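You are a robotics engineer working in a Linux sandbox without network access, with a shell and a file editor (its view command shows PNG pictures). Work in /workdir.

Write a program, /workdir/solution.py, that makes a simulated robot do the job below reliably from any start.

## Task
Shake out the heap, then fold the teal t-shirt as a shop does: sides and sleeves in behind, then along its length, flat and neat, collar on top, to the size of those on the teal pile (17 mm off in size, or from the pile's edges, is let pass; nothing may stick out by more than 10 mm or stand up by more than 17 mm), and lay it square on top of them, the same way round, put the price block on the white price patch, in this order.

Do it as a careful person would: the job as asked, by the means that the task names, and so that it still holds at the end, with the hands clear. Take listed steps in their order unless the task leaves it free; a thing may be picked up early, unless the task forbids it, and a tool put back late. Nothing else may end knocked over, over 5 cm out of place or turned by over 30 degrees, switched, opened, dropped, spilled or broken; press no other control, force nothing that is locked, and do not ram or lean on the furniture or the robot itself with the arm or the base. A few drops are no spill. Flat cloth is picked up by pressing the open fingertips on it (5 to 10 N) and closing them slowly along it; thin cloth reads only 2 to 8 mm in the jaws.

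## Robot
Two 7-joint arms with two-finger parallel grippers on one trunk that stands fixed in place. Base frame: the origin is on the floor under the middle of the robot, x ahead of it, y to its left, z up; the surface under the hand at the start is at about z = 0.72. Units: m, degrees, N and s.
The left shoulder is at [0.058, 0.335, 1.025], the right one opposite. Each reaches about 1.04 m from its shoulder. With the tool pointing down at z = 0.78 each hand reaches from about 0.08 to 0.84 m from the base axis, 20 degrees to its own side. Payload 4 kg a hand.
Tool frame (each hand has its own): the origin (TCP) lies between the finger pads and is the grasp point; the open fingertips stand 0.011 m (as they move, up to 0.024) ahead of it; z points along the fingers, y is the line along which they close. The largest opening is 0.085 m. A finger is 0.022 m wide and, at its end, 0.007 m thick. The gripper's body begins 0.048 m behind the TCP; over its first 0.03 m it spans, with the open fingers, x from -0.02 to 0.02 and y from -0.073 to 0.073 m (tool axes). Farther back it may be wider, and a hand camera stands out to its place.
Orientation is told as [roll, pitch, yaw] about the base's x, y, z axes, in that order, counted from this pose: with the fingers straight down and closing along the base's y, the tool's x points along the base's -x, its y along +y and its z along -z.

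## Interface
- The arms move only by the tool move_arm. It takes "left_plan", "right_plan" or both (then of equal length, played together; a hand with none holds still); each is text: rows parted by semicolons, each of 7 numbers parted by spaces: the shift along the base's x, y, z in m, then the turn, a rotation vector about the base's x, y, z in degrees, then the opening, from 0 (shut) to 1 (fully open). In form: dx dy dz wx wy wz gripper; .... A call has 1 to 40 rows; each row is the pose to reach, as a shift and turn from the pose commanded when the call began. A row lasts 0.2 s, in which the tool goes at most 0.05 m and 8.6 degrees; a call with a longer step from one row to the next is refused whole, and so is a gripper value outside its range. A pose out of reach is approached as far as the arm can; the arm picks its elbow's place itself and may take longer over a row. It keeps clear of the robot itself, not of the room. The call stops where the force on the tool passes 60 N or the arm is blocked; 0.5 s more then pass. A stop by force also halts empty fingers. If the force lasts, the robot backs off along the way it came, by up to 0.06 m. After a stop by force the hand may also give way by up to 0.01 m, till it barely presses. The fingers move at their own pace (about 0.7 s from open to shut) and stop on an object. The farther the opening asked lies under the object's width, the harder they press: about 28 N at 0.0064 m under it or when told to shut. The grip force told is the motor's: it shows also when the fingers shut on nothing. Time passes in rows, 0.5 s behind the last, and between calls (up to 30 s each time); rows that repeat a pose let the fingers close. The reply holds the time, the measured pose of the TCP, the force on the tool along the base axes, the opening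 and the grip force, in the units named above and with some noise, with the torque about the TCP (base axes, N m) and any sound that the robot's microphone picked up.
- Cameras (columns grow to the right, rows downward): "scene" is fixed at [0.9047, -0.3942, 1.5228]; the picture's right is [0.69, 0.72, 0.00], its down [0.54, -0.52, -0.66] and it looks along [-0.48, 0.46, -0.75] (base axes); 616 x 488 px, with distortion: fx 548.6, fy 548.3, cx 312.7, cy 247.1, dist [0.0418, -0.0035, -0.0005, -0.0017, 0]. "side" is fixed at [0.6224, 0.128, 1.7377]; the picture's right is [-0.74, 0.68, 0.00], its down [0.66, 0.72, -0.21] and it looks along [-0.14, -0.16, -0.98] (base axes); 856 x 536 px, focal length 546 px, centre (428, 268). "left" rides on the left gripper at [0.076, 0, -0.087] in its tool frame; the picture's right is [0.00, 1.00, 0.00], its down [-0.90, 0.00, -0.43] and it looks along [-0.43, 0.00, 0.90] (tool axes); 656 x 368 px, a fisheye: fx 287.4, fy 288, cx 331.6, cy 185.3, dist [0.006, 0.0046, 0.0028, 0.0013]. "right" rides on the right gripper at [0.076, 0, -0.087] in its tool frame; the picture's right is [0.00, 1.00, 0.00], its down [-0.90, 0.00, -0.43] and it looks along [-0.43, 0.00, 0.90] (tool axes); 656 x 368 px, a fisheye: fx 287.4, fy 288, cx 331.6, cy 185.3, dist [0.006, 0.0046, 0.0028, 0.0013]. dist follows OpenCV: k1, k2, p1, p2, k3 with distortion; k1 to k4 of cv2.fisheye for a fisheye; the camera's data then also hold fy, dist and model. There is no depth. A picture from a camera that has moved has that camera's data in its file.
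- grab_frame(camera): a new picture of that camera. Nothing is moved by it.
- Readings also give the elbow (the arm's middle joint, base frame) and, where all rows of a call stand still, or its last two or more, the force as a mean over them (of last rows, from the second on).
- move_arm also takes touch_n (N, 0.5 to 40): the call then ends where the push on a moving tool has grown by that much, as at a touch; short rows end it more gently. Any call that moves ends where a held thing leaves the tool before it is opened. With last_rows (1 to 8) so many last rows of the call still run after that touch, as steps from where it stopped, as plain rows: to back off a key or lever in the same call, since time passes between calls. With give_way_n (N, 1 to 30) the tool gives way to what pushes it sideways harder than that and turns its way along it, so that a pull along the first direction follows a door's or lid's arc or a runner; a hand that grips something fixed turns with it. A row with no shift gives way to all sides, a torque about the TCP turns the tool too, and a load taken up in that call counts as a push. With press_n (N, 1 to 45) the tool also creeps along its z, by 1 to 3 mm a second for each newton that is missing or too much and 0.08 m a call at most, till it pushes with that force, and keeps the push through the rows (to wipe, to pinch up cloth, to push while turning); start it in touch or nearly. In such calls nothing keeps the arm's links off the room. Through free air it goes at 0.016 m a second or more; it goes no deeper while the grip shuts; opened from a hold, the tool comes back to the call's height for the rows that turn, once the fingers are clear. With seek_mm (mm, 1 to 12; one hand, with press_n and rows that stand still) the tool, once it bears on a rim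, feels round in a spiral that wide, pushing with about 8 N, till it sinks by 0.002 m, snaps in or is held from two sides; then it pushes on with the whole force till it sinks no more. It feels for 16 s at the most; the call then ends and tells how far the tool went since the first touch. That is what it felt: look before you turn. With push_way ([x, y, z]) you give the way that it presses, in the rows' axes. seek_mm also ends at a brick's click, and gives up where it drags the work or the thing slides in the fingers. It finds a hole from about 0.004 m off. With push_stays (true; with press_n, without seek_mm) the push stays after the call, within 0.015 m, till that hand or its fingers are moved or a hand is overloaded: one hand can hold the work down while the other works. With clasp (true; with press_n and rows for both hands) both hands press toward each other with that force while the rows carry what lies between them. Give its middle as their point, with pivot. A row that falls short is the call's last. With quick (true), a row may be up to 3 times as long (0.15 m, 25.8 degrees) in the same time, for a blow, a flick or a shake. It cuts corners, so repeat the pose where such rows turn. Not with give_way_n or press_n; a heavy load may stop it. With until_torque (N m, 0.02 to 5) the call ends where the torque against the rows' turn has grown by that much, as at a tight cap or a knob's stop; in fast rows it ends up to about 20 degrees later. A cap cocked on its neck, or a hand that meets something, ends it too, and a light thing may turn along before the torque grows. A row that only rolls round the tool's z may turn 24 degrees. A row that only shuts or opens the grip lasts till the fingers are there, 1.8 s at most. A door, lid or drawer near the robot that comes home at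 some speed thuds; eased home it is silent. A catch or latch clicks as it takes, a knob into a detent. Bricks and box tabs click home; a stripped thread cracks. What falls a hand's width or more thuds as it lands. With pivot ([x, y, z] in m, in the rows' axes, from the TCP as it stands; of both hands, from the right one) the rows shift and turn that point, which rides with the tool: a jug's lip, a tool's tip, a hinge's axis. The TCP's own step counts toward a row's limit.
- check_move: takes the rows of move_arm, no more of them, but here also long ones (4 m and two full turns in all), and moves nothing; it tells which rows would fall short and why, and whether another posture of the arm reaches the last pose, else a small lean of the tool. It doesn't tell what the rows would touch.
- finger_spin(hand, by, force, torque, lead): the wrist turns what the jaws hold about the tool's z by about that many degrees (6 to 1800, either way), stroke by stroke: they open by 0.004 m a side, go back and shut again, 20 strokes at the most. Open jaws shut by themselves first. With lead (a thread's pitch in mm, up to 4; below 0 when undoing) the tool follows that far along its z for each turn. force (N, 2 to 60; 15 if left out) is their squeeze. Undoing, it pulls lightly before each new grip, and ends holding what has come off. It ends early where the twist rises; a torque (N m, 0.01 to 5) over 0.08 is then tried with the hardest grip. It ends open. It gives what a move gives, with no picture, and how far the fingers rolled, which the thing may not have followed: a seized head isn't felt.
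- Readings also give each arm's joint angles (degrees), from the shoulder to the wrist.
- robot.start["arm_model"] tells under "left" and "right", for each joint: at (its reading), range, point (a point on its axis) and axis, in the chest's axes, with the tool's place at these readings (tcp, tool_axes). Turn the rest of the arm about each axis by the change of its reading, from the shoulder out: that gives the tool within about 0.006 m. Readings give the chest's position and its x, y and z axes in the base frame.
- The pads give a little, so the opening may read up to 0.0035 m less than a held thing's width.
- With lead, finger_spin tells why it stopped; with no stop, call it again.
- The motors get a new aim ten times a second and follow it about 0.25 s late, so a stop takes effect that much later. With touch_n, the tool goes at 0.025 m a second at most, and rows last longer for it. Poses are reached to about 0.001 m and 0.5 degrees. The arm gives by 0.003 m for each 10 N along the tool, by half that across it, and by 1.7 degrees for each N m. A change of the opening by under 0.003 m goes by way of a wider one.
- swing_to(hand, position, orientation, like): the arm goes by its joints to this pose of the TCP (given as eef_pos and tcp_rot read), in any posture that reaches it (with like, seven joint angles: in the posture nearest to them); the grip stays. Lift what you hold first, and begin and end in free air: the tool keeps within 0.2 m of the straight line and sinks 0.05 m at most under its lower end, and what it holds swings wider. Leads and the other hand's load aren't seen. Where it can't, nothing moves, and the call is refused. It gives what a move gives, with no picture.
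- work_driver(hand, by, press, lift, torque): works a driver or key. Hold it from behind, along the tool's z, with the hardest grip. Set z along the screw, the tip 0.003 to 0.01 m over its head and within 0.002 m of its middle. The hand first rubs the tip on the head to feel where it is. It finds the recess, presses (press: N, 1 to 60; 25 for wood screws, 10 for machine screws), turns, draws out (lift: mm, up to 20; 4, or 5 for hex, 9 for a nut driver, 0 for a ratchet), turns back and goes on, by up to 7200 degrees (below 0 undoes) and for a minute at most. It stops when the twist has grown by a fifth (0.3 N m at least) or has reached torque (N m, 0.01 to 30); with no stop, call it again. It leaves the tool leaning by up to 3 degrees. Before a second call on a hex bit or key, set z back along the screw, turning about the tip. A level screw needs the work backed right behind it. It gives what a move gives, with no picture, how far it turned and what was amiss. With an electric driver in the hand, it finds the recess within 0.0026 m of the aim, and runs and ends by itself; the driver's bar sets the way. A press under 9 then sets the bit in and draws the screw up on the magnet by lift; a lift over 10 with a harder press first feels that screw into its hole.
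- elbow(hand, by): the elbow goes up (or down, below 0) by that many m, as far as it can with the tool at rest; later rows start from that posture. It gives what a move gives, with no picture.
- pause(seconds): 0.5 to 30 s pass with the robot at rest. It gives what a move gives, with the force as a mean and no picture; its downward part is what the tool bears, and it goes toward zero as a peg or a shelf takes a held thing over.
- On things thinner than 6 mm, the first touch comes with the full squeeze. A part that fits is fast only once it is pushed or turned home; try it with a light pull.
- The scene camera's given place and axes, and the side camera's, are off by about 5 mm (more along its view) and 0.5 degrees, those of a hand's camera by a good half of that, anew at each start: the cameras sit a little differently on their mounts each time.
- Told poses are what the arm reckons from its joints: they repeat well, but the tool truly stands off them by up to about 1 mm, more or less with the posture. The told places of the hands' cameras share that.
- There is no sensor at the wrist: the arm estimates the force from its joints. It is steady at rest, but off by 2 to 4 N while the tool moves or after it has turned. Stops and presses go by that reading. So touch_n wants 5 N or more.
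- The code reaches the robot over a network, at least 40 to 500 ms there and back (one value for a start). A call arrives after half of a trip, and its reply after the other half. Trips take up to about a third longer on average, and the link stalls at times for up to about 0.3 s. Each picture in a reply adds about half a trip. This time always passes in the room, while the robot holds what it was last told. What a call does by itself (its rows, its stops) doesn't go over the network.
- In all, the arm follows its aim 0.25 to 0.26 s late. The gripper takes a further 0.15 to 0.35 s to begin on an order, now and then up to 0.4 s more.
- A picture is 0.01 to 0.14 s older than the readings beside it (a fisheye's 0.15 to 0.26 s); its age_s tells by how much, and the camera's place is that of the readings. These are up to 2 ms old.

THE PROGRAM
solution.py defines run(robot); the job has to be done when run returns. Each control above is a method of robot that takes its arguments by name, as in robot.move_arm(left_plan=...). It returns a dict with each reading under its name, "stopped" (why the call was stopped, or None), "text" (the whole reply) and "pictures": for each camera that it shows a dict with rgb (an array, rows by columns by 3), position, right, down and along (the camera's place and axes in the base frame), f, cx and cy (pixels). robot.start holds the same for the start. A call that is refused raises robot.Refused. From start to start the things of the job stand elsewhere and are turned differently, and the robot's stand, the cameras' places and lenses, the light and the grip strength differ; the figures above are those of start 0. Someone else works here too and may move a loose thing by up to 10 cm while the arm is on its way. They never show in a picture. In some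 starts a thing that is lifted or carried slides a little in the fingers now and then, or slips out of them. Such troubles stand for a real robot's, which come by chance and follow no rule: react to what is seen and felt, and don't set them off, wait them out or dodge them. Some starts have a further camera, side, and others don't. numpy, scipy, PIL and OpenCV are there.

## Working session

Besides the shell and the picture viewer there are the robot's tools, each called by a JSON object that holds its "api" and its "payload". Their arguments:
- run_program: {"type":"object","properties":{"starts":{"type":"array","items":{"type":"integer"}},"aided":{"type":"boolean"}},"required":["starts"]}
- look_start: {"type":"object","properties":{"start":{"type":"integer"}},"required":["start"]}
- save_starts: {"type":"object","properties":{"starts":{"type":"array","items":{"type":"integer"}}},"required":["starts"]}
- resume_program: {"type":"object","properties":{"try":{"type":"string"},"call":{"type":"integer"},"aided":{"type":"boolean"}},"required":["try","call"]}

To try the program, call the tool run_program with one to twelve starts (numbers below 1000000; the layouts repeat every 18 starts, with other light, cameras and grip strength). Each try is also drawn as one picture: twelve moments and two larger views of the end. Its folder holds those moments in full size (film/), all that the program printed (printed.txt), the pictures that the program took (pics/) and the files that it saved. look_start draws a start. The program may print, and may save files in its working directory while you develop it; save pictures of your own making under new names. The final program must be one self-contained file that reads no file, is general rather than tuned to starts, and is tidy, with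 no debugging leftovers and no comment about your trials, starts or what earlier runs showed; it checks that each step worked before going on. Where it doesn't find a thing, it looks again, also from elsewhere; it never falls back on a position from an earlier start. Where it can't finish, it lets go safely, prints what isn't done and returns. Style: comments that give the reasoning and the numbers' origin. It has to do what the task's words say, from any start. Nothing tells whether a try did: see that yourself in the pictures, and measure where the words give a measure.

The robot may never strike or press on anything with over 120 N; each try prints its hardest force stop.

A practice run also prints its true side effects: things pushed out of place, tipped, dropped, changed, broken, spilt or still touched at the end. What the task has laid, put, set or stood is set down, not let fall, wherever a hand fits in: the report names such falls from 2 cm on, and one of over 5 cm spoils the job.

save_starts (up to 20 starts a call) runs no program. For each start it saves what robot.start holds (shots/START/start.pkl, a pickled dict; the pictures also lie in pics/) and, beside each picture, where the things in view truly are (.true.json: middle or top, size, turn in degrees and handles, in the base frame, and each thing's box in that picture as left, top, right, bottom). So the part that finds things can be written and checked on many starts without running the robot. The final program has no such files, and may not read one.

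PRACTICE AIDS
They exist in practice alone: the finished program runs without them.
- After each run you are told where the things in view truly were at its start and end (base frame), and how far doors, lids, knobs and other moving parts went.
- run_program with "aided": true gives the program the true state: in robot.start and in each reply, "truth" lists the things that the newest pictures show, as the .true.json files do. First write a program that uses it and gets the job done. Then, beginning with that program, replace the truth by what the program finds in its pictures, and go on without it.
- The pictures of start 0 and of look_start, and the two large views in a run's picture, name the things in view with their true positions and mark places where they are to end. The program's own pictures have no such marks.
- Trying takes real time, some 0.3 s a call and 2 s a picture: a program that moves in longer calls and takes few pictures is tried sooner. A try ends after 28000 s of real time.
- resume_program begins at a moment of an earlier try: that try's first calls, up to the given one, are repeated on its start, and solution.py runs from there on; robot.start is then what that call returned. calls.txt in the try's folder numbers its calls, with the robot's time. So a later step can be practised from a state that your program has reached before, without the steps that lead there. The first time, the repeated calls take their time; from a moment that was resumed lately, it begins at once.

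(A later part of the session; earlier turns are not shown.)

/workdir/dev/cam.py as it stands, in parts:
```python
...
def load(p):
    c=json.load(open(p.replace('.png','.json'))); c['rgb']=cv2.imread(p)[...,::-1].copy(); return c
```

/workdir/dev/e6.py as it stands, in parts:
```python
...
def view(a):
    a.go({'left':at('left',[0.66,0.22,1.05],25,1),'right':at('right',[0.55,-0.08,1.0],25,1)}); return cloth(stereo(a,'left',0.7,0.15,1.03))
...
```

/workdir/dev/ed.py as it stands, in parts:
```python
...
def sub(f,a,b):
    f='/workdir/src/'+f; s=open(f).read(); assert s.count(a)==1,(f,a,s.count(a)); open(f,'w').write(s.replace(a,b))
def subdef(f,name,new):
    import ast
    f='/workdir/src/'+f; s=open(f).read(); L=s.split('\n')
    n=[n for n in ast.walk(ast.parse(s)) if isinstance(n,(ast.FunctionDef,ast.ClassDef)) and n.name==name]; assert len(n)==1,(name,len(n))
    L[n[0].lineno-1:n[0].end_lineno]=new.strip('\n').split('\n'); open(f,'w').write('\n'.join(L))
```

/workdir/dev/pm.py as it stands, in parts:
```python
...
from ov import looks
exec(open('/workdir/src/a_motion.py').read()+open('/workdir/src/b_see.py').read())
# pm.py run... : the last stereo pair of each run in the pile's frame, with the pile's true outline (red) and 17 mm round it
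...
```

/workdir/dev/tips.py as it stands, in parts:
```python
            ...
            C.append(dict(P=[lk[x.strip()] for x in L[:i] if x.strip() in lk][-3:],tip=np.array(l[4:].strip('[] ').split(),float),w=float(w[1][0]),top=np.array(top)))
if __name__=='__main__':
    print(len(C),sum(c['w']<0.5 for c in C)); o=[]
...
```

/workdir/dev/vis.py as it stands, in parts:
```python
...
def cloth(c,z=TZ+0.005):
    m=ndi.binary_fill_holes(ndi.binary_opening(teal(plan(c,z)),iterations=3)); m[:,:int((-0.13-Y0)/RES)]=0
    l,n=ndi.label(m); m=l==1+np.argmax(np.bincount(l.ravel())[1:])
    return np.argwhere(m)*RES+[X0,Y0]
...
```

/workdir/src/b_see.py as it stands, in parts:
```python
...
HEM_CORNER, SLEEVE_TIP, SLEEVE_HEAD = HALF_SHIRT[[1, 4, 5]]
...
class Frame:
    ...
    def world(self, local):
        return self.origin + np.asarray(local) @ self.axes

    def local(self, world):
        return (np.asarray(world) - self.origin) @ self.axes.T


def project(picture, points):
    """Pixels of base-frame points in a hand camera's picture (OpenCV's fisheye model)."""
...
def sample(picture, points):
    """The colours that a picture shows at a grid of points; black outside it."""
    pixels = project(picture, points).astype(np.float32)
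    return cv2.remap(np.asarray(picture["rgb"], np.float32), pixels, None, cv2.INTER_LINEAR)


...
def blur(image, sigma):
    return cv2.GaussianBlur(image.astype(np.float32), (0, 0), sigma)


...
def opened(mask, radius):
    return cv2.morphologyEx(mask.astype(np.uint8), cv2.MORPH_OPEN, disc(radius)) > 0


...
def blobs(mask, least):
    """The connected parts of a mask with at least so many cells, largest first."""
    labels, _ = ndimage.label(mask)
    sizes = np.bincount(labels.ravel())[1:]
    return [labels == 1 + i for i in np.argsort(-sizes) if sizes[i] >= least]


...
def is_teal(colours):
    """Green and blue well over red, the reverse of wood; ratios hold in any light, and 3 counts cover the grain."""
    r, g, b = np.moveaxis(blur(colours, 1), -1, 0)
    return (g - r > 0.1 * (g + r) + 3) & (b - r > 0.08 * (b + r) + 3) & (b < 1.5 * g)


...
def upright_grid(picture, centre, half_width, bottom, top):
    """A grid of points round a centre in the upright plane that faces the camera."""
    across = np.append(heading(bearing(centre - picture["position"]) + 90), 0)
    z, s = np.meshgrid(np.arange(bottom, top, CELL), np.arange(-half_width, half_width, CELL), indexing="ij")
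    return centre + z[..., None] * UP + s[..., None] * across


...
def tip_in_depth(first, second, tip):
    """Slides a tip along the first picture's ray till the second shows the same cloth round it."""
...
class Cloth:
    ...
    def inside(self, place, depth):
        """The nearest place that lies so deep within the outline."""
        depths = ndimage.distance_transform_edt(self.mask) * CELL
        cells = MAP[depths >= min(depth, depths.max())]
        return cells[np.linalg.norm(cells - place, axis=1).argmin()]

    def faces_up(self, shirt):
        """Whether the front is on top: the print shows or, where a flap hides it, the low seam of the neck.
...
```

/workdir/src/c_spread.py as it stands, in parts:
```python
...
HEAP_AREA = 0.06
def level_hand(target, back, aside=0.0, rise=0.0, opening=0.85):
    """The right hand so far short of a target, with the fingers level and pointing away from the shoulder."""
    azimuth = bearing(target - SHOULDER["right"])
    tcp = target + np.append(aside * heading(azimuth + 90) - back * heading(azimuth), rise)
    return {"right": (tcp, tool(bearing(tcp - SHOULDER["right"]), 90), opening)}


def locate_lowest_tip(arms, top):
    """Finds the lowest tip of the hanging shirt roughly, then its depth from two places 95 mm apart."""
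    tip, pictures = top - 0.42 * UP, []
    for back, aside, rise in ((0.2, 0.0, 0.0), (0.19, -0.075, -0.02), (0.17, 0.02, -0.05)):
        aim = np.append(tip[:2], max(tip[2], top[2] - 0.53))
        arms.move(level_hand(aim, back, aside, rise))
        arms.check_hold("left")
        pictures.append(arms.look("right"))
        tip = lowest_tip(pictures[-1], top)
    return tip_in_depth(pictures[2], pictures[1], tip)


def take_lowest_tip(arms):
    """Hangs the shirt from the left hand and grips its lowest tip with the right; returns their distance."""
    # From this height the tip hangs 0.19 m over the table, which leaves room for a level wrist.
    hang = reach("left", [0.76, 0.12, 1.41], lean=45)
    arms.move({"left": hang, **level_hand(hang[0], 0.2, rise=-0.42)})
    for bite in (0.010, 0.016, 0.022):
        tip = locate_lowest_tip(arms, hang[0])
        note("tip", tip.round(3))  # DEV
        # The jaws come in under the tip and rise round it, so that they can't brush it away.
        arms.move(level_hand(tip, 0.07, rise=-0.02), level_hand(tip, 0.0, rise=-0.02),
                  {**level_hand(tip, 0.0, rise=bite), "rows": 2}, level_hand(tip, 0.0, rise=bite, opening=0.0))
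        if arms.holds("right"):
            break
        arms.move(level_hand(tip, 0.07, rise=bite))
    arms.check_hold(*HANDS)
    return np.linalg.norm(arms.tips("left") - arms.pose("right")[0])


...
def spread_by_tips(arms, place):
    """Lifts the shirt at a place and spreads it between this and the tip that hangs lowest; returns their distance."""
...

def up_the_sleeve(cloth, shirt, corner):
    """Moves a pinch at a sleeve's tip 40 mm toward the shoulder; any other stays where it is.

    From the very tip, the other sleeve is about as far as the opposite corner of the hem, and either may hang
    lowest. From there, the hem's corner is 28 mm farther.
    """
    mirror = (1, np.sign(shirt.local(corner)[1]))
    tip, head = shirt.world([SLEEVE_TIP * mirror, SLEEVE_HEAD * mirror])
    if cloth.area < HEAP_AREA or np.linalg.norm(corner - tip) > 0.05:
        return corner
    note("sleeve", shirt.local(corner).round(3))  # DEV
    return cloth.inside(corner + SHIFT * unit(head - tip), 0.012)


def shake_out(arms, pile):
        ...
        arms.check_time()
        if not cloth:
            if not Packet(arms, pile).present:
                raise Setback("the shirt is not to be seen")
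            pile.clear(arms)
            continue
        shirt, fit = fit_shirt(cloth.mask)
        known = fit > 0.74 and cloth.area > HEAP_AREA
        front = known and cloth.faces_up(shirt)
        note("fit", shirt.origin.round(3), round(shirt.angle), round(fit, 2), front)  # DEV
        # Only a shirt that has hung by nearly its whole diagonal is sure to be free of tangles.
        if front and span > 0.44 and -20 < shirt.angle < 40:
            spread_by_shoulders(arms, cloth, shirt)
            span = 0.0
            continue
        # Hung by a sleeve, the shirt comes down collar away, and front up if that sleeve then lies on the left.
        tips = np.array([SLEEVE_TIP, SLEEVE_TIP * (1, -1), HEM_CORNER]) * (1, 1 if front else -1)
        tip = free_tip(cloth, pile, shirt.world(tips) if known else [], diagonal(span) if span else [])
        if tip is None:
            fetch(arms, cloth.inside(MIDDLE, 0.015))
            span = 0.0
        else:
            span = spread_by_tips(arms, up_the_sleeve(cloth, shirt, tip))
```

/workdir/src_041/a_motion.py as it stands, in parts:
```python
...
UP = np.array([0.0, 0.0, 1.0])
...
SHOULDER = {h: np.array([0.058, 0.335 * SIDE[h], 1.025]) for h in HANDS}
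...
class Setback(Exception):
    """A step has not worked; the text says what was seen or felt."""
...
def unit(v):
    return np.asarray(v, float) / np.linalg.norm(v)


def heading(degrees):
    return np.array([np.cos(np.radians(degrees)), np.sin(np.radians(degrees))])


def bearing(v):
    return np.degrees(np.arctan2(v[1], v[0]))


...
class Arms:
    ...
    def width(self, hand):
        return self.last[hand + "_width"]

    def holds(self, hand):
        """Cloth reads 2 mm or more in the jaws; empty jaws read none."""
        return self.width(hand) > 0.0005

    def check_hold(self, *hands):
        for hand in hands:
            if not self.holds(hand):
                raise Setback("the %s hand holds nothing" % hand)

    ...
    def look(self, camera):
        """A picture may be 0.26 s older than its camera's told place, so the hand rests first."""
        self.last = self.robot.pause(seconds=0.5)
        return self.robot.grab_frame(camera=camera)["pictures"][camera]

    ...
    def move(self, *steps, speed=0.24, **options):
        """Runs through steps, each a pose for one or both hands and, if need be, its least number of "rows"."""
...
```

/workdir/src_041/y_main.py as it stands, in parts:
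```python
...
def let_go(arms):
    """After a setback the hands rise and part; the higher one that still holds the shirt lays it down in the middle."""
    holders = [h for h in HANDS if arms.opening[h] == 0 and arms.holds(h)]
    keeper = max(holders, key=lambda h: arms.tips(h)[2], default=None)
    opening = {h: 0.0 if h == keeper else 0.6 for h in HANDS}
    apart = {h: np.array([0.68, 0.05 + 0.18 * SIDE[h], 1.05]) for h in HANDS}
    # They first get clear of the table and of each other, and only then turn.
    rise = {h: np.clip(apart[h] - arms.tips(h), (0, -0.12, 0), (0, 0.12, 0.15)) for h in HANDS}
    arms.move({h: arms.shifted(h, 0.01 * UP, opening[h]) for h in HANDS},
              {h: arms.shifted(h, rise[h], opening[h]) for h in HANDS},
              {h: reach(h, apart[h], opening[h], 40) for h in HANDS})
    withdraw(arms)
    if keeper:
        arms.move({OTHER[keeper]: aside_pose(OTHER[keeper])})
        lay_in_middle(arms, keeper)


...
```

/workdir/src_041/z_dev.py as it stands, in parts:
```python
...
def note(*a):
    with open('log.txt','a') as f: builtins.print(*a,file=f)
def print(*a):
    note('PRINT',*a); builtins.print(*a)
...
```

View /workdir/pics/m.png

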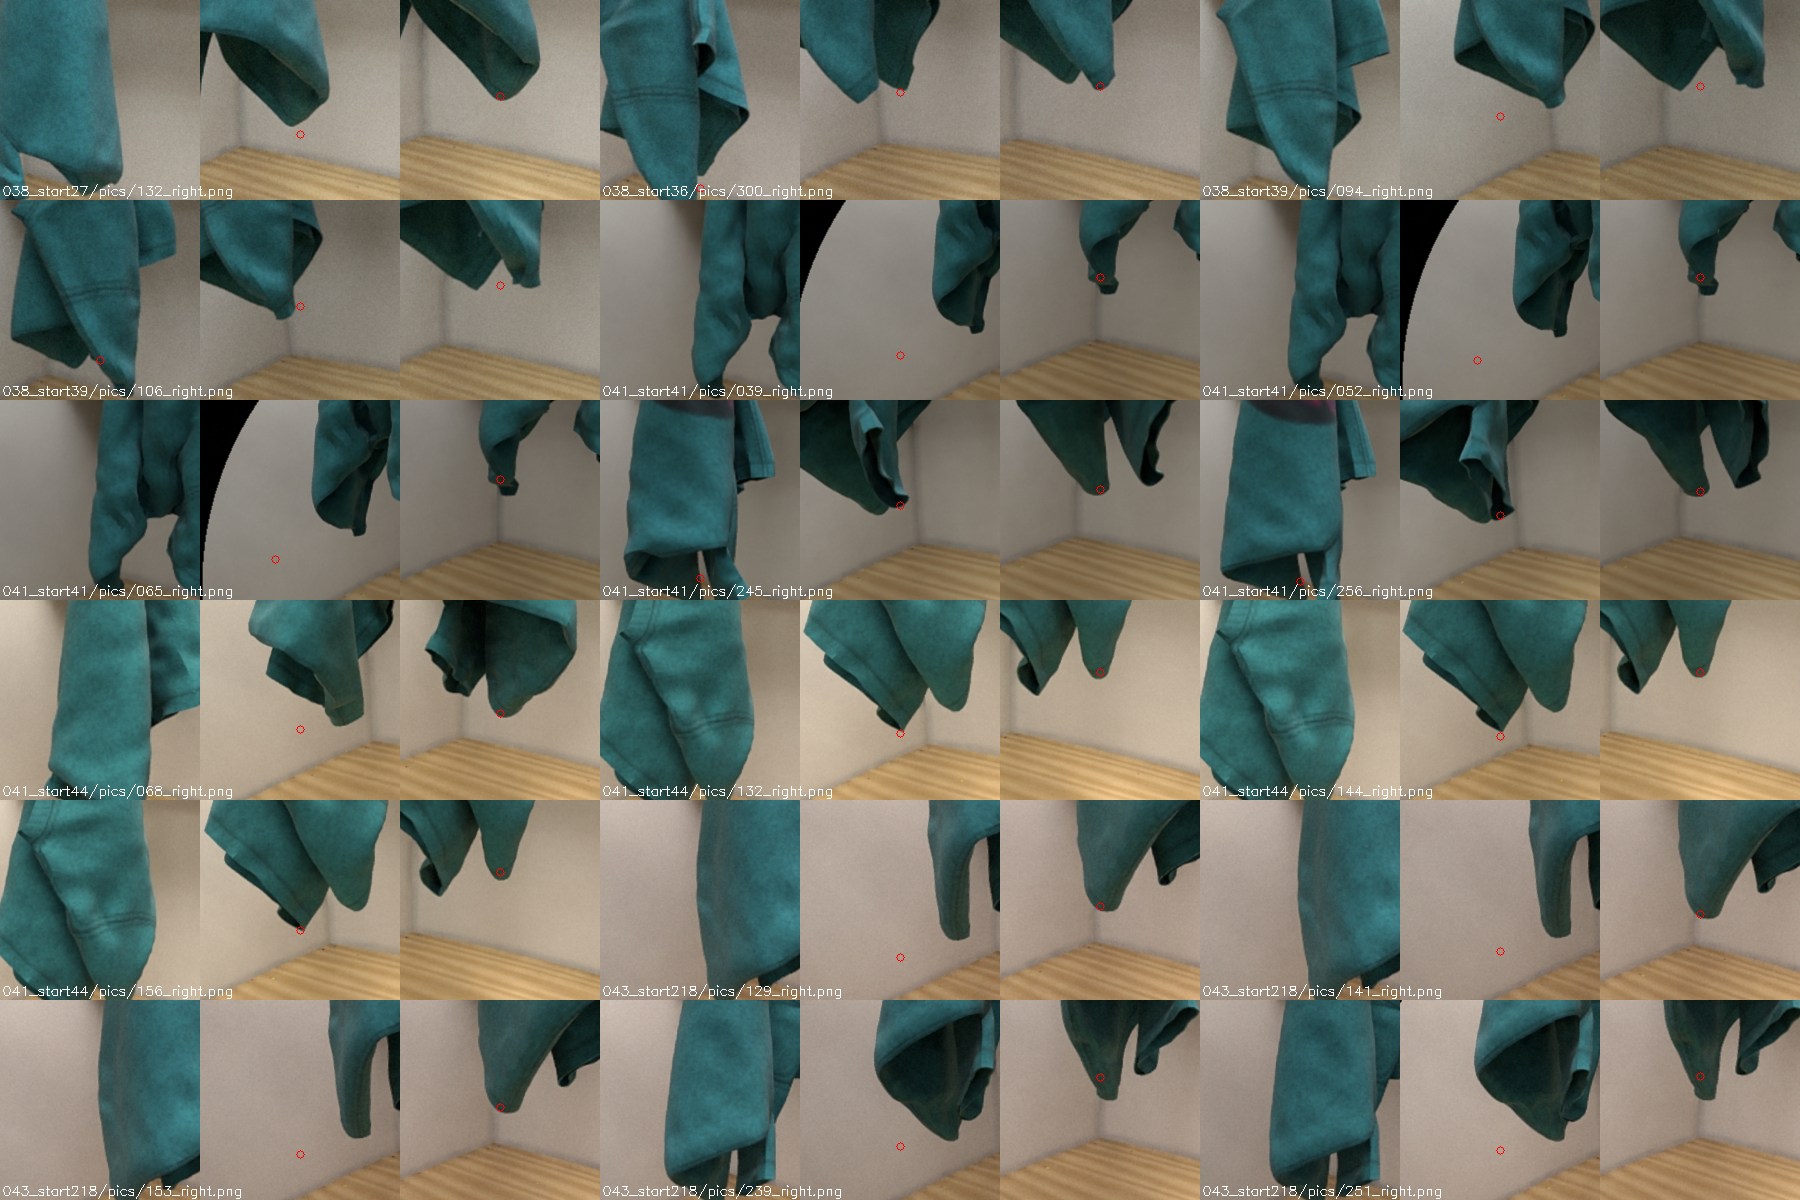

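```bash
cd /workdir; cat > dev/tips2.py <<'E'
from tips import *
from multiprocessing import Pool
def silhouette(picture):
    colours=np.asarray(picture['rgb'],np.float32)
    red,green,_=np.moveaxis(blur(colours,1),-1,0)
    teal=is_teal(colours)
    shaded=(green>red+1)&(green<0.6*np.percentile(green,80))
    return opened(teal|(shaded&ndimage.binary_dilation(opened(teal,2),iterations=25)),2)
def hull_tip(pictures,holder):
    offsets=np.moveaxis(np.mgrid[-0.12:0.12:0.003,-0.12:0.12:0.003,-0.58:-0.2:0.002],0,-1).reshape(-1,3)
    for p in pictures:
        offsets=offsets[ndimage.map_coordinates(silhouette(p),project(p,holder+offsets).T[::-1],order=0)]
    if not len(offsets): return holder
    height=offsets[:,2]+2*(offsets[:,:2]**2).sum(1)
    best=offsets[height.argmin()]
    near=offsets[(height<height.min()+0.005)&(np.linalg.norm(offsets-best,axis=1)<0.025)]
    return holder+near.mean(0)
def f(c): return hull_tip([load(p) for p in c['P']],c['top'])
if __name__=='__main__':
    with Pool(8) as pool: R=pool.map(f,C)
    D=[];S=[]
    for c,t in zip(C,R):
        a=bearing(t-SHOULDER['right']); d=t-c['tip']; c['d']=np.array([d[:2]@heading(a),d[:2]@heading(a+90),d[2]])*1000; c['t']=t
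        if c['w']>0.5: D.append(c['d'])
    print(np.percentile(D,[0,2,5,10,25,50,75,90,95,98,100],axis=0).round().T)
    if sys.argv[1]=='bad':
        S=[c for c in C if c['w']<0.5]; S=[c for i,c in enumerate(S) if not i or np.linalg.norm(c['t']-S[i-1]['t'])>0.004]
    else: S=sorted([c for c in C if c['w']>0.5],key=lambda c:-np.linalg.norm(c['d']))
    o=[]
    for c in S[:18]:
        print(c['P'][2][5:],c['d'].round()); ims=[]
        for p in map(load,c['P']):
            im=p['rgb'][...,::-1].copy(); cs,_=cv2.findContours(silhouette(p).astype(np.uint8),cv2.RETR_LIST,cv2.CHAIN_APPROX_NONE); cv2.drawContours(im,cs,-1,(255,255,255),1)
            for q,col in ((c['tip'],(0,0,255)),(c['t'],(0,255,0))): u=project(p,q).round().astype(int); cv2.circle(im,tuple(u.tolist()),4,col,1)
            x=np.clip(u[0]-100,0,456); y=np.clip(u[1]-120,0,168); ims.append(im[y:y+200,x:x+200])
        im=np.hstack(ims); cv2.putText(im,c['P'][2][5:],(2,195),0,0.45,(255,255,255)); o.append(im)
    o+=[o[0]*0]*(-len(o)%3)
    cv2.imwrite('/workdir/pics/m.png',np.vstack([np.hstack(o[i:i+3]) for i in range(0,len(o),3)]))
E
time PYTHONPATH=dev python3 dev/tips2.py bad
```

```text
Traceback (most recent call last):
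  File "/workdir/dev/tips2.py", line 1, in <module>
    from tips import *
  File "/workdir/dev/tips.py", line 2, in <module>
    from lays import *
  File "/workdir/dev/lays.py", line 2, in <module>
    from cam import load
  File "/workdir/dev/cam.py", line 1, in <module>
    import numpy as np, cv2, json
ModuleNotFoundError: No module named 'cv2'

real	0m0.123s
user	0m0.183s
sys	0m0.016s
```

View /workdir/pics/m.png

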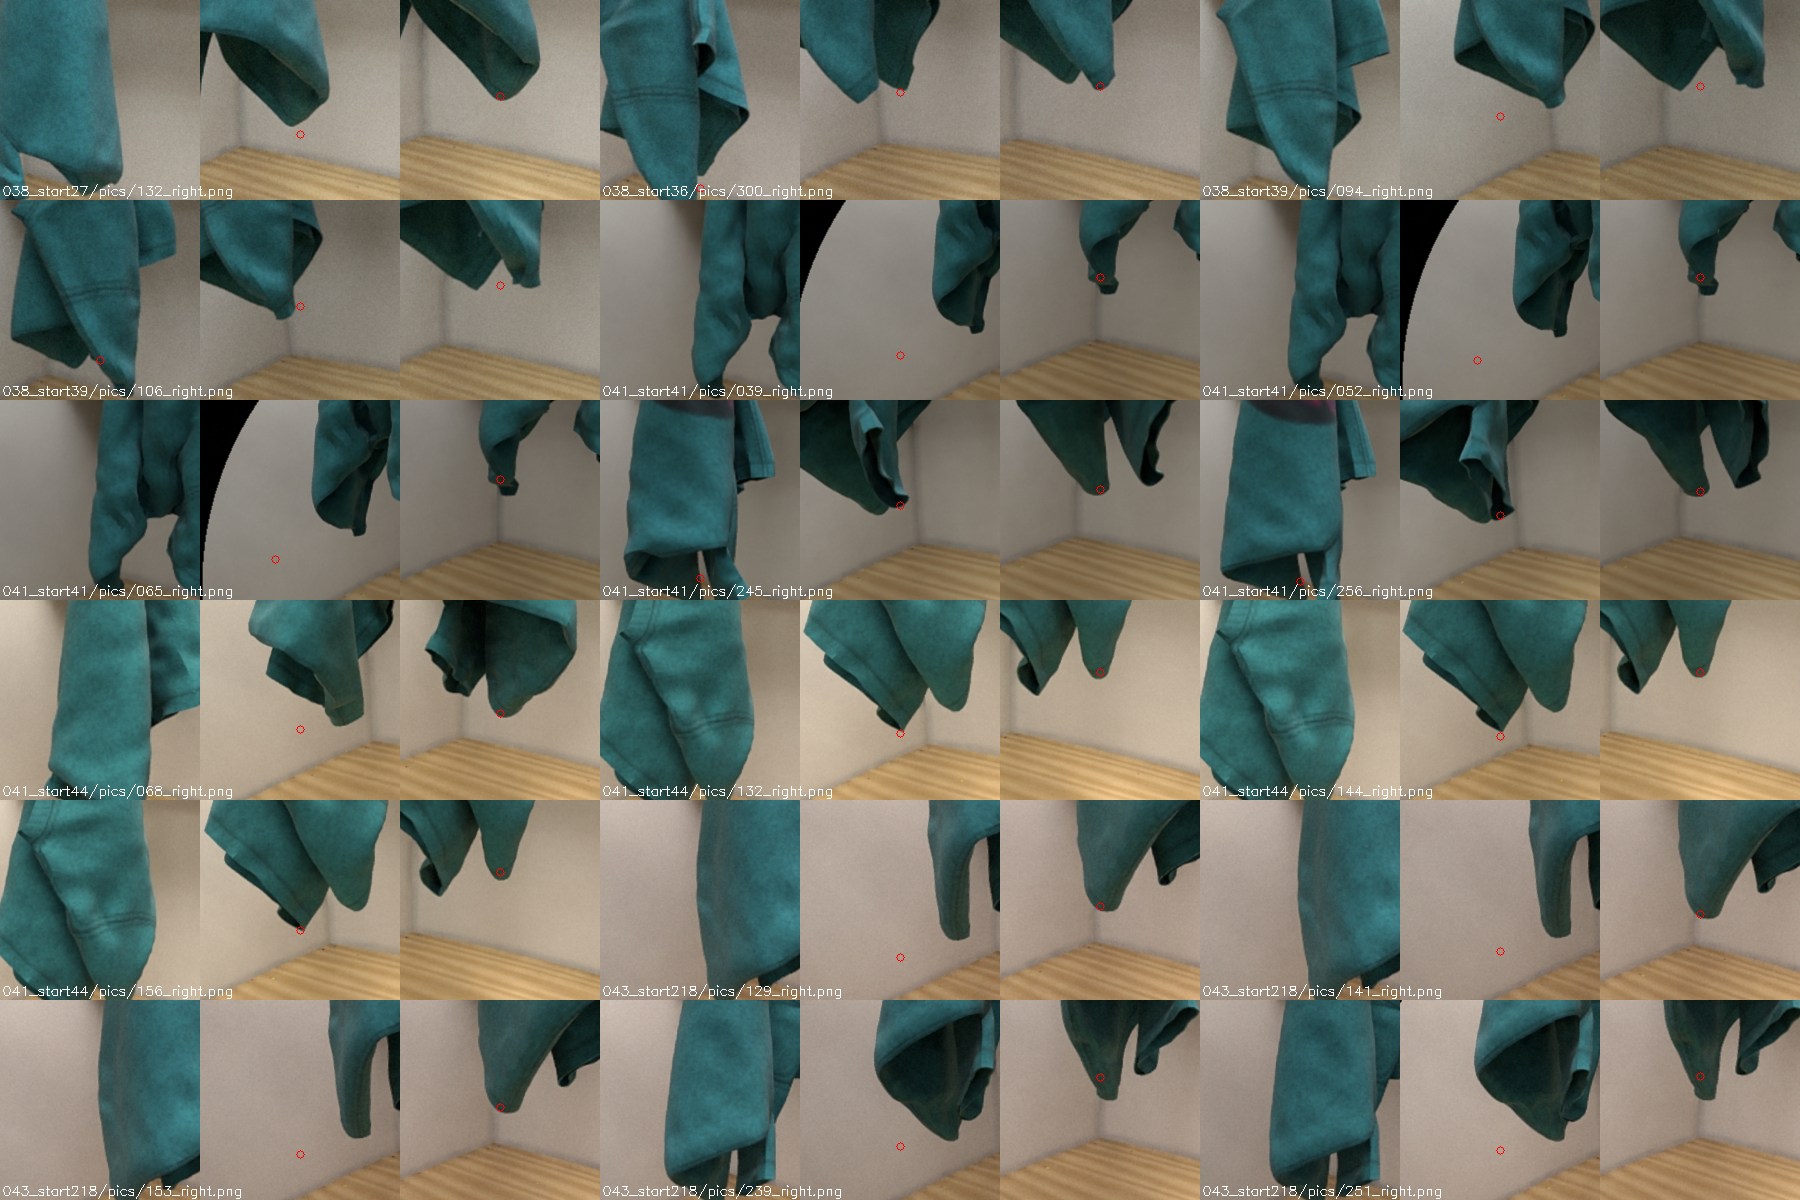

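```bash
cd /workdir; time python3 dev/tips2.py bad
```

```text
[[-59. -18.  -3.   4.  16.  32.  54.  72.  82.  93. 171.]
 [-37. -14.  -6.  -4.  -1.   2.   8.  24.  45.  73.  93.]
 [-39. -24. -13.  -8.  -4.  -2.  -0.   1.   3.   6.   9.]]
038_start27/pics/132_right.png [85.  2. -6.]
038_start36/pics/300_right.png [-19.  35.   7.]
038_start39/pics/094_right.png [119.   7.   1.]
038_start39/pics/106_right.png [-102.  -11.   13.]
041_start41/pics/039_right.png [160.  -7. -27.]
041_start41/pics/245_right.png [-77.   9.   6.]
041_start41/pics/256_right.png [-68.   5.   8.]
041_start44/pics/068_right.png [114. -12. -21.]
041_start44/pics/132_right.png [136.  26. -27.]
043_start218/pics/129_right.png [143.  -6. -24.]
043_start218/pics/141_right.png [138.  -5. -24.]
043_start218/pics/153_right.png [140.  -9. -24.]
043_start218/pics/239_right.png [122.  -9. -29.]
043_start218/pics/291_right.png [114. -14. -21.]
043_start221/pics/174_right.png [184. -49. -28.]
043_start221/pics/186_right.png [139.  -8. -12.]
043_start221/pics/197_right.png [132.  -1. -32.]
043_start229/pics/161_right.png [193.  12. -62.]
real	0m57.455s
user	1m32.580s
sys	0m16.270s
```

```bash
cd /workdir; python3 - <<'E'
s=open('dev/tips2.py').read()
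a=s.index('def hull_tip'); b=s.index('def f(c)')
s=s[:a]+'''def hull_tip(pictures,holder):
    S=[dict(p,rgb=silhouette(p)) for p in pictures]
    grid = upright_grid(S[2], holder, 0.15, -0.58, -0.2)
    points = grid[blobs(sample(S[2], grid)>0.5, 500)[0]]
    lowest=points[points[:,2].argmin()]
    tip=points[(points[:, 2] < lowest[2] + 0.003)&(np.linalg.norm(points-lowest,axis=1)<0.025)].mean(0)
    ray = unit(tip - S[2]["position"])
    def mismatch(d):
        grid = upright_grid(S[2], tip+d*ray, 0.025, -0.015, 0.025)
        a, b = (blur(sample(p, grid), 2) for p in S[1:])
        return np.sum((a - b) ** 2)/np.sum(a*a+b*b) + float(sys.argv[2])*d*d
    return tip+ray*min(np.arange(-0.12, 0.12, 0.002), key=mismatch)
'''+s[b:]
open('dev/tips2.py','w').write(s)
E
python3 dev/tips2.py good 20 | head -21; cp pics/m.png pics/m2.png; python3 dev/tips2.py bad 20 | tail -18
```

```text
[[-70. -30. -16.  -7.  -1.   2.   4.   8.  19.  88. 141.]
 [-58. -10.  -5.  -2.  -1.  -0.   1.   3.   5.  34.  60.]
 [-30. -21. -13.  -5.  -3.  -2.  -1.  -1.  -0.   1.   7.]]
042_start201/pics/171_right.png [141.  40. -18.]
041_start54/pics/093_right.png [134.  11. -13.]
041_start41/pics/268_right.png [107.   1. -20.]
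043_start231/pics/092_right.png [ 92.  55. -13.]
043_start232/pics/128_right.png [ 97.  37. -26.]
042_start202/pics/244_right.png [ 87.  33. -12.]
043_start219/pics/208_right.png [ 81.  -2. -18.]
043_start221/pics/126_right.png [ 39.  51. -30.]
038_start36/pics/278_right.png [-70.   0.   7.]
043_start221/pics/227_right.png [ 14.  60. -24.]
038_start36/pics/510_right.png [-64.   1.   5.]
041_start44/pics/107_right.png [ 18. -58.  -2.]
041_start50/pics/066_right.png [-33.  28. -27.]
042_start209/pics/038_right.png [-48.   3.   3.]
041_start44/pics/081_right.png [  5. -33. -25.]
038_start36/pics/209_right.png [36. 10. -7.]
043_start217/pics/218_right.png [-35.  -2. -12.]
041_start52/pics/067_right.png [34. -3. -5.]
038_start27/pics/132_right.png [29. -5. -6.]
038_start36/pics/300_right.png [-4.  2. -1.]
038_start39/pics/094_right.png [157.  18. -18.]
038_start39/pics/106_right.png [-37.  31.   0.]
041_start41/pics/039_right.png [155.  -7. -27.]
041_start41/pics/245_right.png [-85.   8.   5.]
041_start41/pics/256_right.png [-76.   7.   7.]
041_start44/pics/068_right.png [ 79. -11. -16.]
041_start44/pics/132_right.png [115.  25. -26.]
041_start44/pics/144_right.png [113.  24. -25.]
043_start218/pics/129_right.png [124. -11. -24.]
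043_start218/pics/141_right.png [118. -12. -25.]
043_start218/pics/153_right.png [123. -12. -24.]
043_start218/pics/239_right.png [105. -10. -27.]
043_start218/pics/251_right.png [125.  -9. -30.]
043_start218/pics/291_right.png [ 92. -14. -20.]
043_start221/pics/174_right.png [ 65. -12. -26.]
043_start221/pics/186_right.png [ 57.  -9. -20.]
```

View /workdir/pics/m.png

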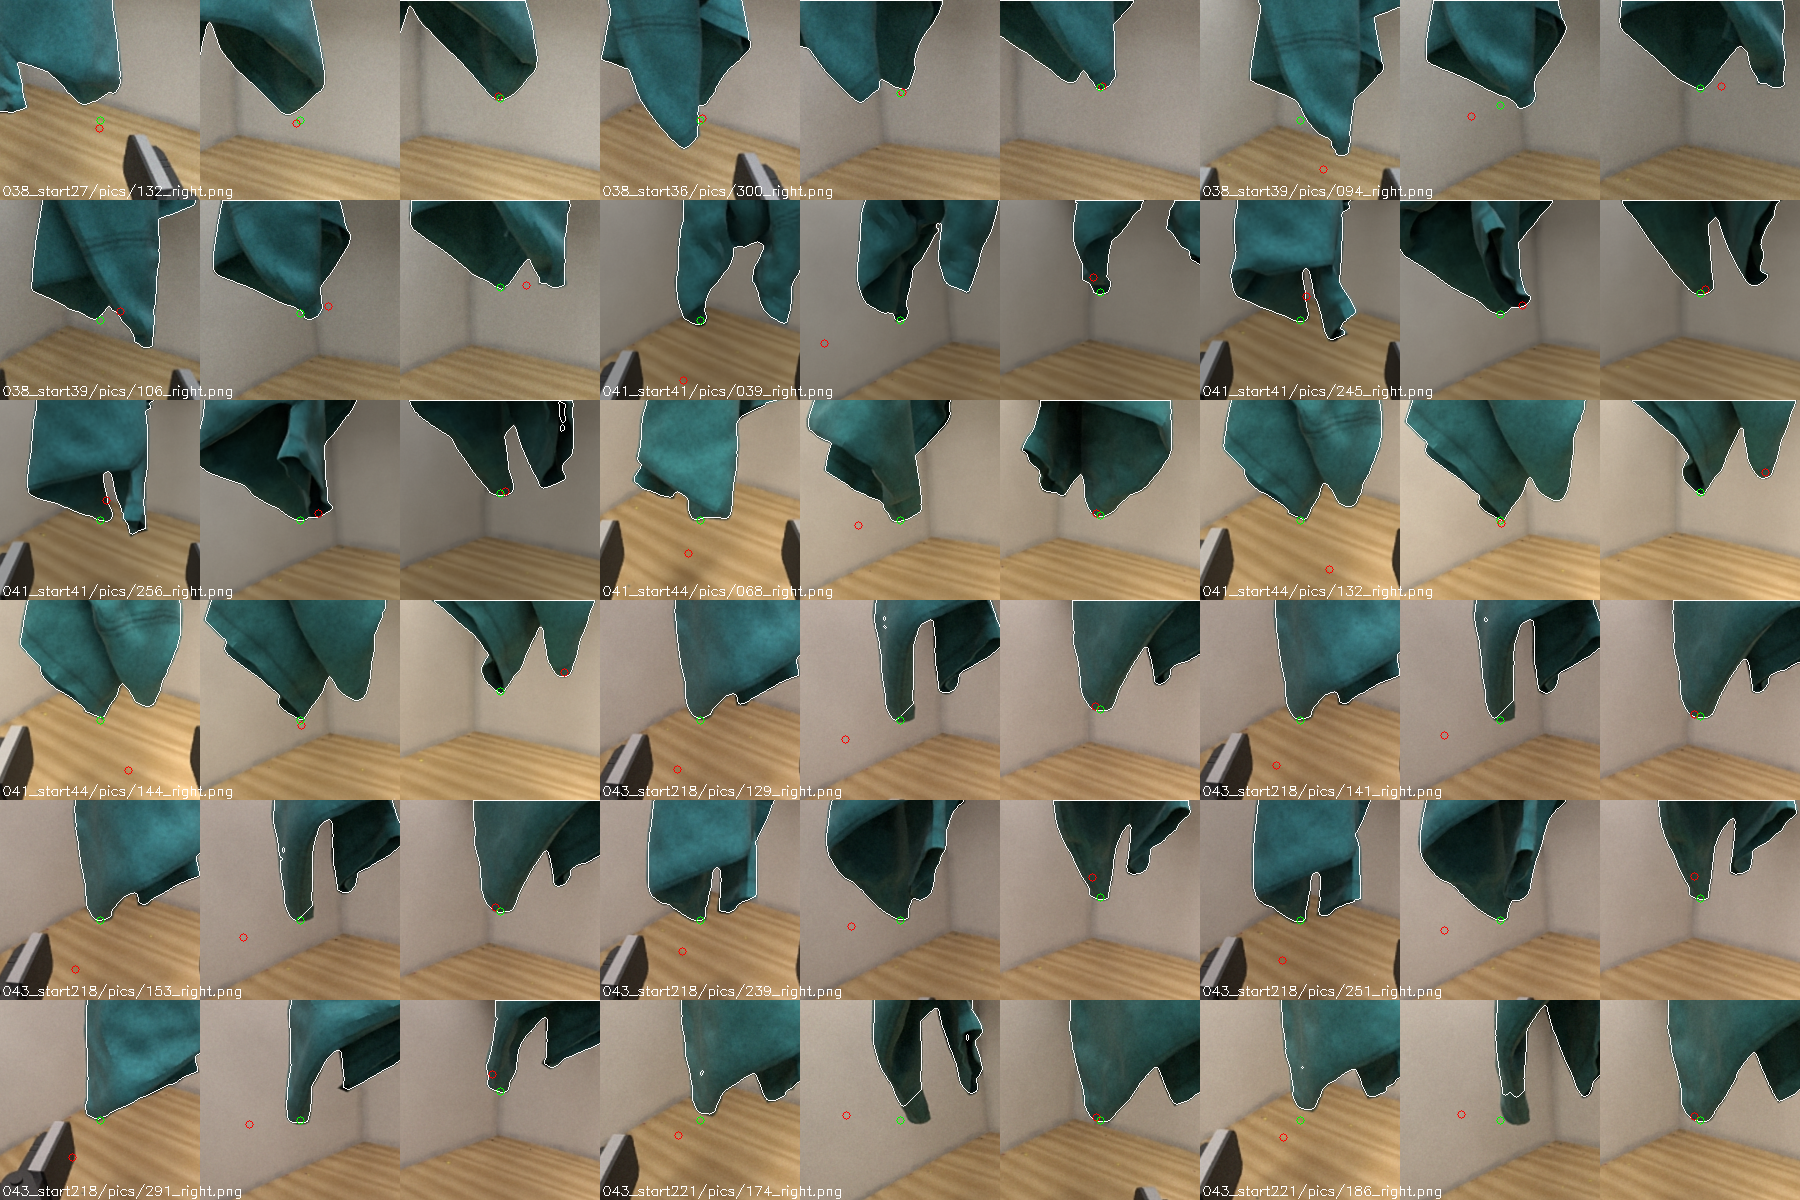

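View /workdir/pics/m2.png

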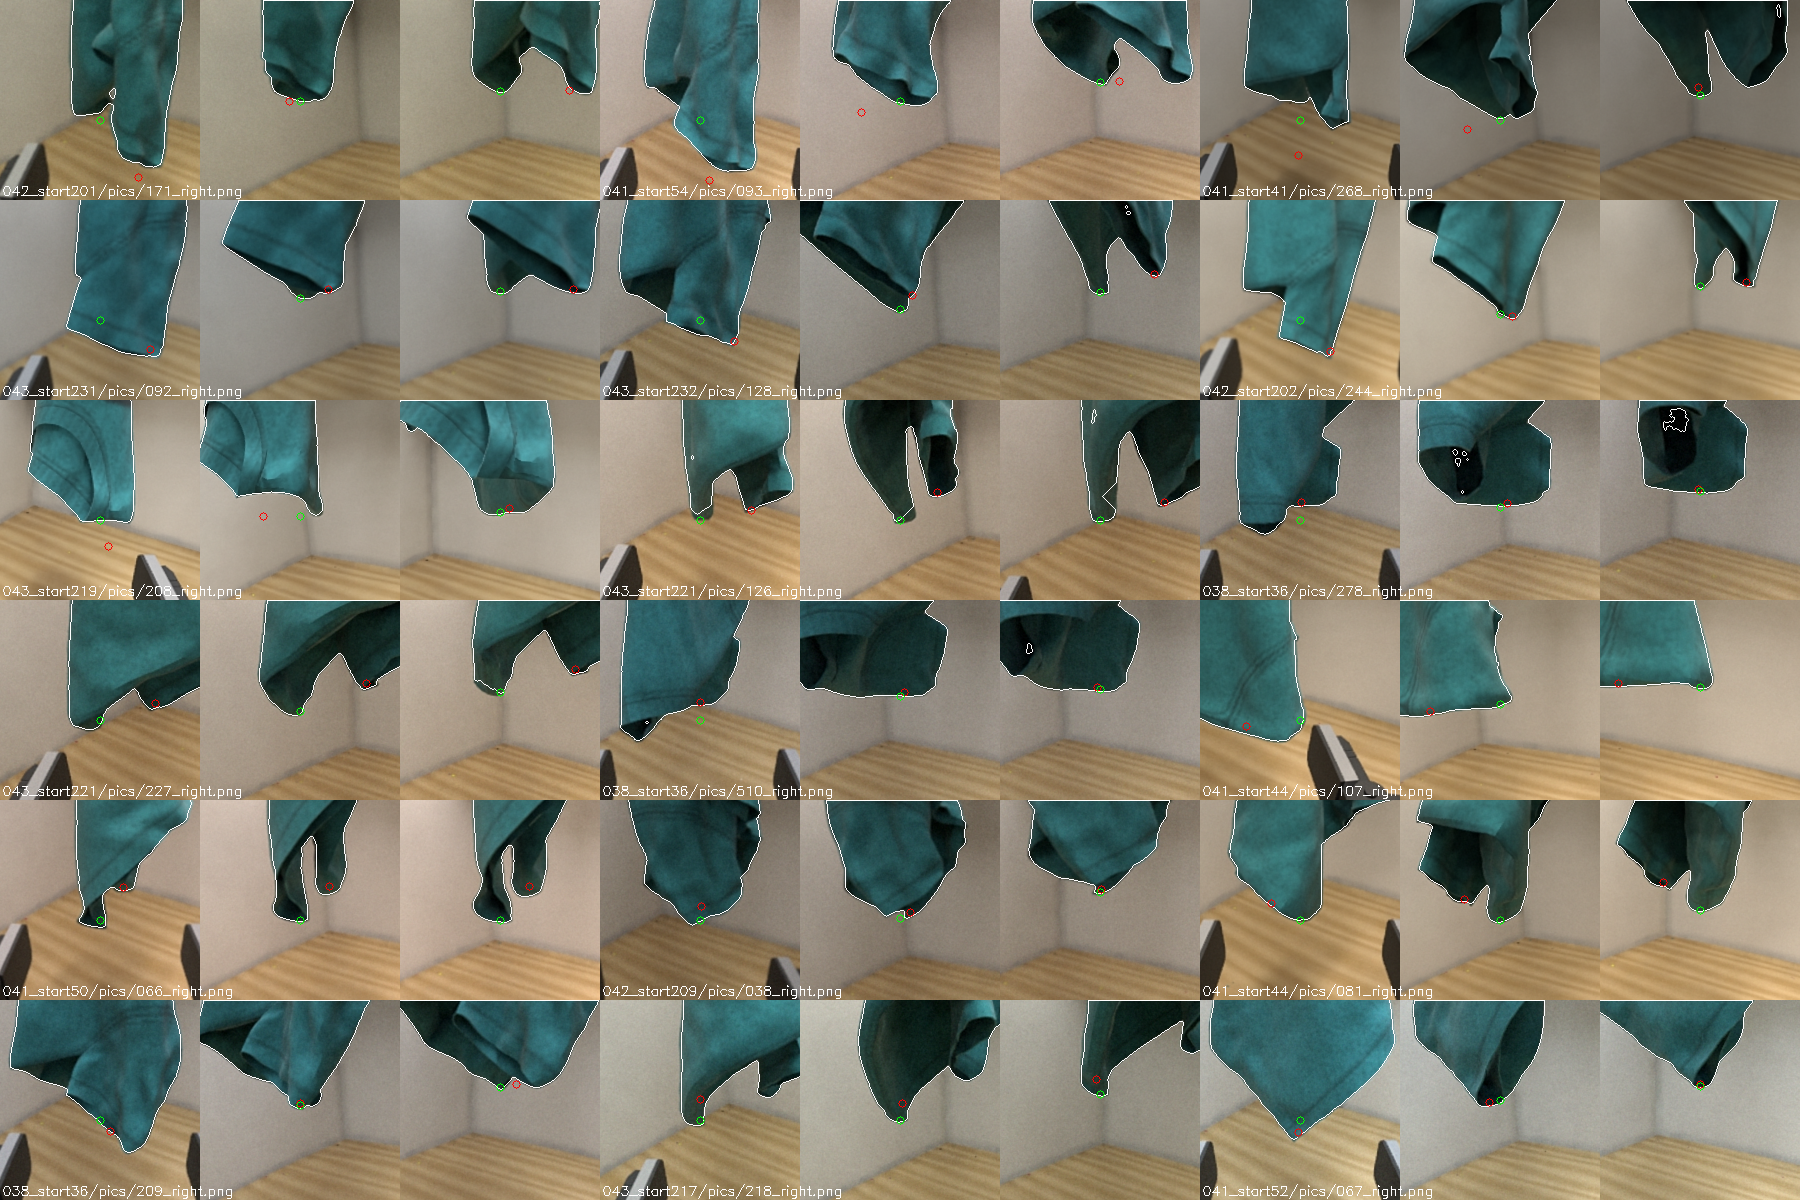

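```bash
cd /workdir/dev; python3 - <<'E'
from ed import *
subdef('b_see.py','lowest_tip','''def silhouette(picture):
    """The picture with 1 where hanging cloth shows and 0 elsewhere.

    Its underside, lit only by the wood, loses its blue; so what is dark, greenish and near teal counts too.
    """
    red, green, _ = np.moveaxis(blur(picture["rgb"], 1), -1, 0)
    teal = opened(is_teal(picture["rgb"]), 2)
    shaded = (green > red + 1) & (green < 0.6 * np.percentile(green, 80))
    return dict(picture, rgb=opened(teal | shaded & ndimage.binary_dilation(teal, iterations=60), 2))


def lowest_tip(view, holder):
    """The lowest cloth under a hand, as if it hung as far away as that hand; the shirt's diagonal is 0.5 m."""
    grid = upright_grid(view, holder, 0.15, -0.58, -0.2)
    parts = blobs(sample(view, grid) > 0.5, 500)
    if not parts:
        raise Setback("no cloth hangs under the hand")
    # The grid runs upward, so the first point is the lowest; a second tip beside it is left out of the mean.
    points = grid[parts[0]]
    offsets = points - points[0]
    return points[(offsets[:, 2] < 0.003) & (np.linalg.norm(offsets, axis=1) < 0.025)].mean(0)
''')
subdef('b_see.py','tip_in_depth','''def tip_in_depth(view, others, tip):
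    """Slides a tip along one view's ray till the others show the same cloth round it.

    Tips hang within some 0.1 m of the plumb line, so that much costs a fifth of an utter mismatch.
    """
    ray = unit(tip - view["position"])

    def cost(slide):
        grid = upright_grid(view, tip + slide * ray, 0.025, -0.015, 0.025)
        a, *rest = (blur(sample(v, grid), 2) for v in (view, *others))
        return np.mean([np.sum((a - b) ** 2) / np.sum(a * a + b * b) for b in rest]) + 0.2 * (slide / 0.1) ** 2

    return tip + min(np.arange(-0.12, 0.12, 0.002), key=cost) * ray
''')
subdef('c_spread.py','locate_lowest_tip','''def locate_lowest_tip(arms, top):
    """Finds the lowest tip of the hanging shirt from three places some 0.1 m apart, each aimed by the one before."""
    tip, views = top - 0.42 * UP, []
    for back, aside, rise in ((0.2, 0.0, 0.0), (0.19, -0.075, -0.02), (0.17, 0.02, -0.05)):
        aim = np.append(tip[:2], max(tip[2], top[2] - 0.53))
        arms.move(level_hand(aim, back, aside, rise))
        arms.check_hold("left")
        views.append(silhouette(arms.look("right")))
        tip = lowest_tip(views[-1], top)
    return tip_in_depth(views[-1], views[:-1], tip)
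''')
sub('c_spread.py','(0.010, 0.016, 0.022)','(0.012, 0.018, 0.024)')
sub('a_motion.py','''"""Cloth reads 2 mm or more in the jaws; empty jaws read none."""
        return self.width(hand) > 0.0005''','''"""Even a tip of cloth reads 1 mm or more in shut jaws; empty ones read none."""
        return self.opening[hand] == 0 and self.width(hand) > 0.0005''')
sub('y_main.py','if arms.opening[h] == 0 and arms.holds(h)]','if arms.holds(h)]')
subdef('c_spread.py','up_the_sleeve','''def up_the_sleeve(cloth, shirt, corner):
    """Moves a pinch at a sleeve's tip 25 mm toward the shoulder; any other stays where it is.

    From the very tip, the other sleeve is about as far as the opposite corner of the hem, and either may hang
    lowest. From there, the hem's corner is 20 mm farther.
    """
    mirror = (1, np.sign(shirt.local(corner)[1]))
    tip, head = shirt.world([SLEEVE_TIP * mirror, SLEEVE_HEAD * mirror])
    if cloth.area < HEAP_AREA or np.linalg.norm(corner - tip) > 0.05:
        return corner
    note("sleeve", shirt.local(corner).round(3))  # DEV
    return cloth.inside(corner + 0.025 * unit(head - tip), 0.012)
''')
sub('c_spread.py','''        if front and span > 0.44 and -20 < shirt.angle < 40:''','''        if front and collar_away and span > 0.44:''')
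sub('c_spread.py','''        front = known and cloth.faces_up(shirt)
''','''        front, collar_away = known and cloth.faces_up(shirt), -20 < shirt.angle < 40
''')
sub('c_spread.py','''            span = spread_by_tips(arms, up_the_sleeve(cloth, shirt, tip))''','''            # With the collar away, the jaws close along the sleeve and gather that much of it by themselves.
            span = spread_by_tips(arms, tip if collar_away else up_the_sleeve(cloth, shirt, tip))''')
s=open('tips2.py').read()
a=s.index('def silhouette'); b=s.index('def f(c)')
s=s[:a]+'''def hull_tip(pictures,holder):
    S=[silhouette(p) for p in pictures]; T=[lowest_tip(v,holder) for v in S]
    if min(t[2] for t in T)<holder[2]-0.56 or np.ptp(T,axis=0).max()>0.1: print('odd',np.round(T,3).tolist())
    return tip_in_depth(S[2],S[:2],T[2])
'''+s[b:].replace('silhouette(p).astype',"silhouette(p)['rgb'].astype")
open('tips2.py','w').write(s)
E
cd ..; grep -n "holds(\|check_hold" src/*.py; python3 dev/tips2.py good | head -21; python3 dev/tips2.py bad >/dev/null
```

```text
src/a_motion.py:148:    def holds(self, hand):
src/a_motion.py:152:    def check_hold(self, *hands):
src/a_motion.py:154:            if not self.holds(hand):
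src/a_motion.py:188:            if "left the tool" in stop and all(self.opening[h] > 0 or self.holds(h) for h in hands):
src/a_motion.py:249:    arms.check_hold(*grips)
src/c_spread.py:20:        arms.check_hold("left")
src/c_spread.py:37:        if arms.holds("right"):
src/c_spread.py:40:    arms.check_hold(*HANDS)
src/c_spread.py:53:    arms.check_hold(*HANDS)
src/c_spread.py:75:    arms.check_hold(*HANDS)
src/c_spread.py:117:    arms.check_hold(*HANDS)
src/c_spread.py:139:    arms.check_hold(hand)
src/d_fold.py:36:    arms.check_hold(*HANDS)
src/e_lay.py:100:    arms.check_hold(*HANDS)
src/e_lay.py:110:    arms.check_hold(*HANDS)
src/y_main.py:6:    holders = [h for h in HANDS if arms.holds(h)]
odd [[0.757, 0.108, 0.865], [0.734, 0.135, 0.899], [0.751, 0.113, 0.903]]
odd [[0.744, 0.126, 0.862], [0.72, 0.149, 0.909], [0.74, 0.135, 0.914]]
odd [[0.715, 0.168, 0.851], [0.704, 0.171, 0.887], [0.735, 0.148, 0.895]]
odd [[0.754, 0.111, 0.854], [0.745, 0.125, 0.876], [0.749, 0.118, 0.881]]
odd [[0.739, 0.135, 0.868], [0.726, 0.143, 0.903], [0.745, 0.125, 0.908]]
odd [[0.792, 0.054, 0.864], [0.782, 0.1, 0.891], [0.792, 0.062, 0.903]]
odd [[0.78, 0.073, 0.869], [0.797, 0.088, 0.909], [0.799, 0.054, 0.916]]
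odd [[0.771, 0.086, 0.868], [0.76, 0.114, 0.904], [0.771, 0.085, 0.908]]
odd [[0.785, 0.063, 0.86], [0.768, 0.109, 0.912], [0.785, 0.065, 0.919]]
odd [[0.725, 0.154, 0.862], [0.715, 0.156, 0.89], [0.738, 0.139, 0.897]]
odd [[0.784, 0.065, 0.856], [0.776, 0.103, 0.882], [0.786, 0.066, 0.893]]
odd [[0.777, 0.076, 0.861], [0.776, 0.102, 0.888], [0.783, 0.07, 0.898]]
odd [[0.779, 0.075, 0.869], [0.782, 0.097, 0.885], [0.789, 0.067, 0.896]]
odd [[0.725, 0.155, 0.852], [0.708, 0.167, 0.886], [0.74, 0.137, 0.895]]
odd [[0.757, 0.107, 0.864], [0.751, 0.12, 0.916], [0.734, 0.143, 0.92]]
odd [[0.775, 0.078, 0.85], [0.749, 0.121, 0.886], [0.774, 0.075, 0.9]]
odd [[0.784, 0.066, 0.851], [0.789, 0.094, 0.881], [0.793, 0.063, 0.891]]
odd [[0.795, 0.05, 0.853], [0.786, 0.098, 0.89], [0.797, 0.057, 0.903]]
odd [[0.793, 0.052, 0.853], [0.763, 0.112, 0.891], [0.785, 0.062, 0.906]]
odd [[0.741, 0.13, 0.857], [0.722, 0.146, 0.899], [0.743, 0.128, 0.905]]
odd [[0.786, 0.062, 0.855], [0.788, 0.095, 0.884], [0.796, 0.057, 0.897]]Exception ignored on flushing sys.stdout:
BrokenPipeError: [Errno 32] Broken pipe
```

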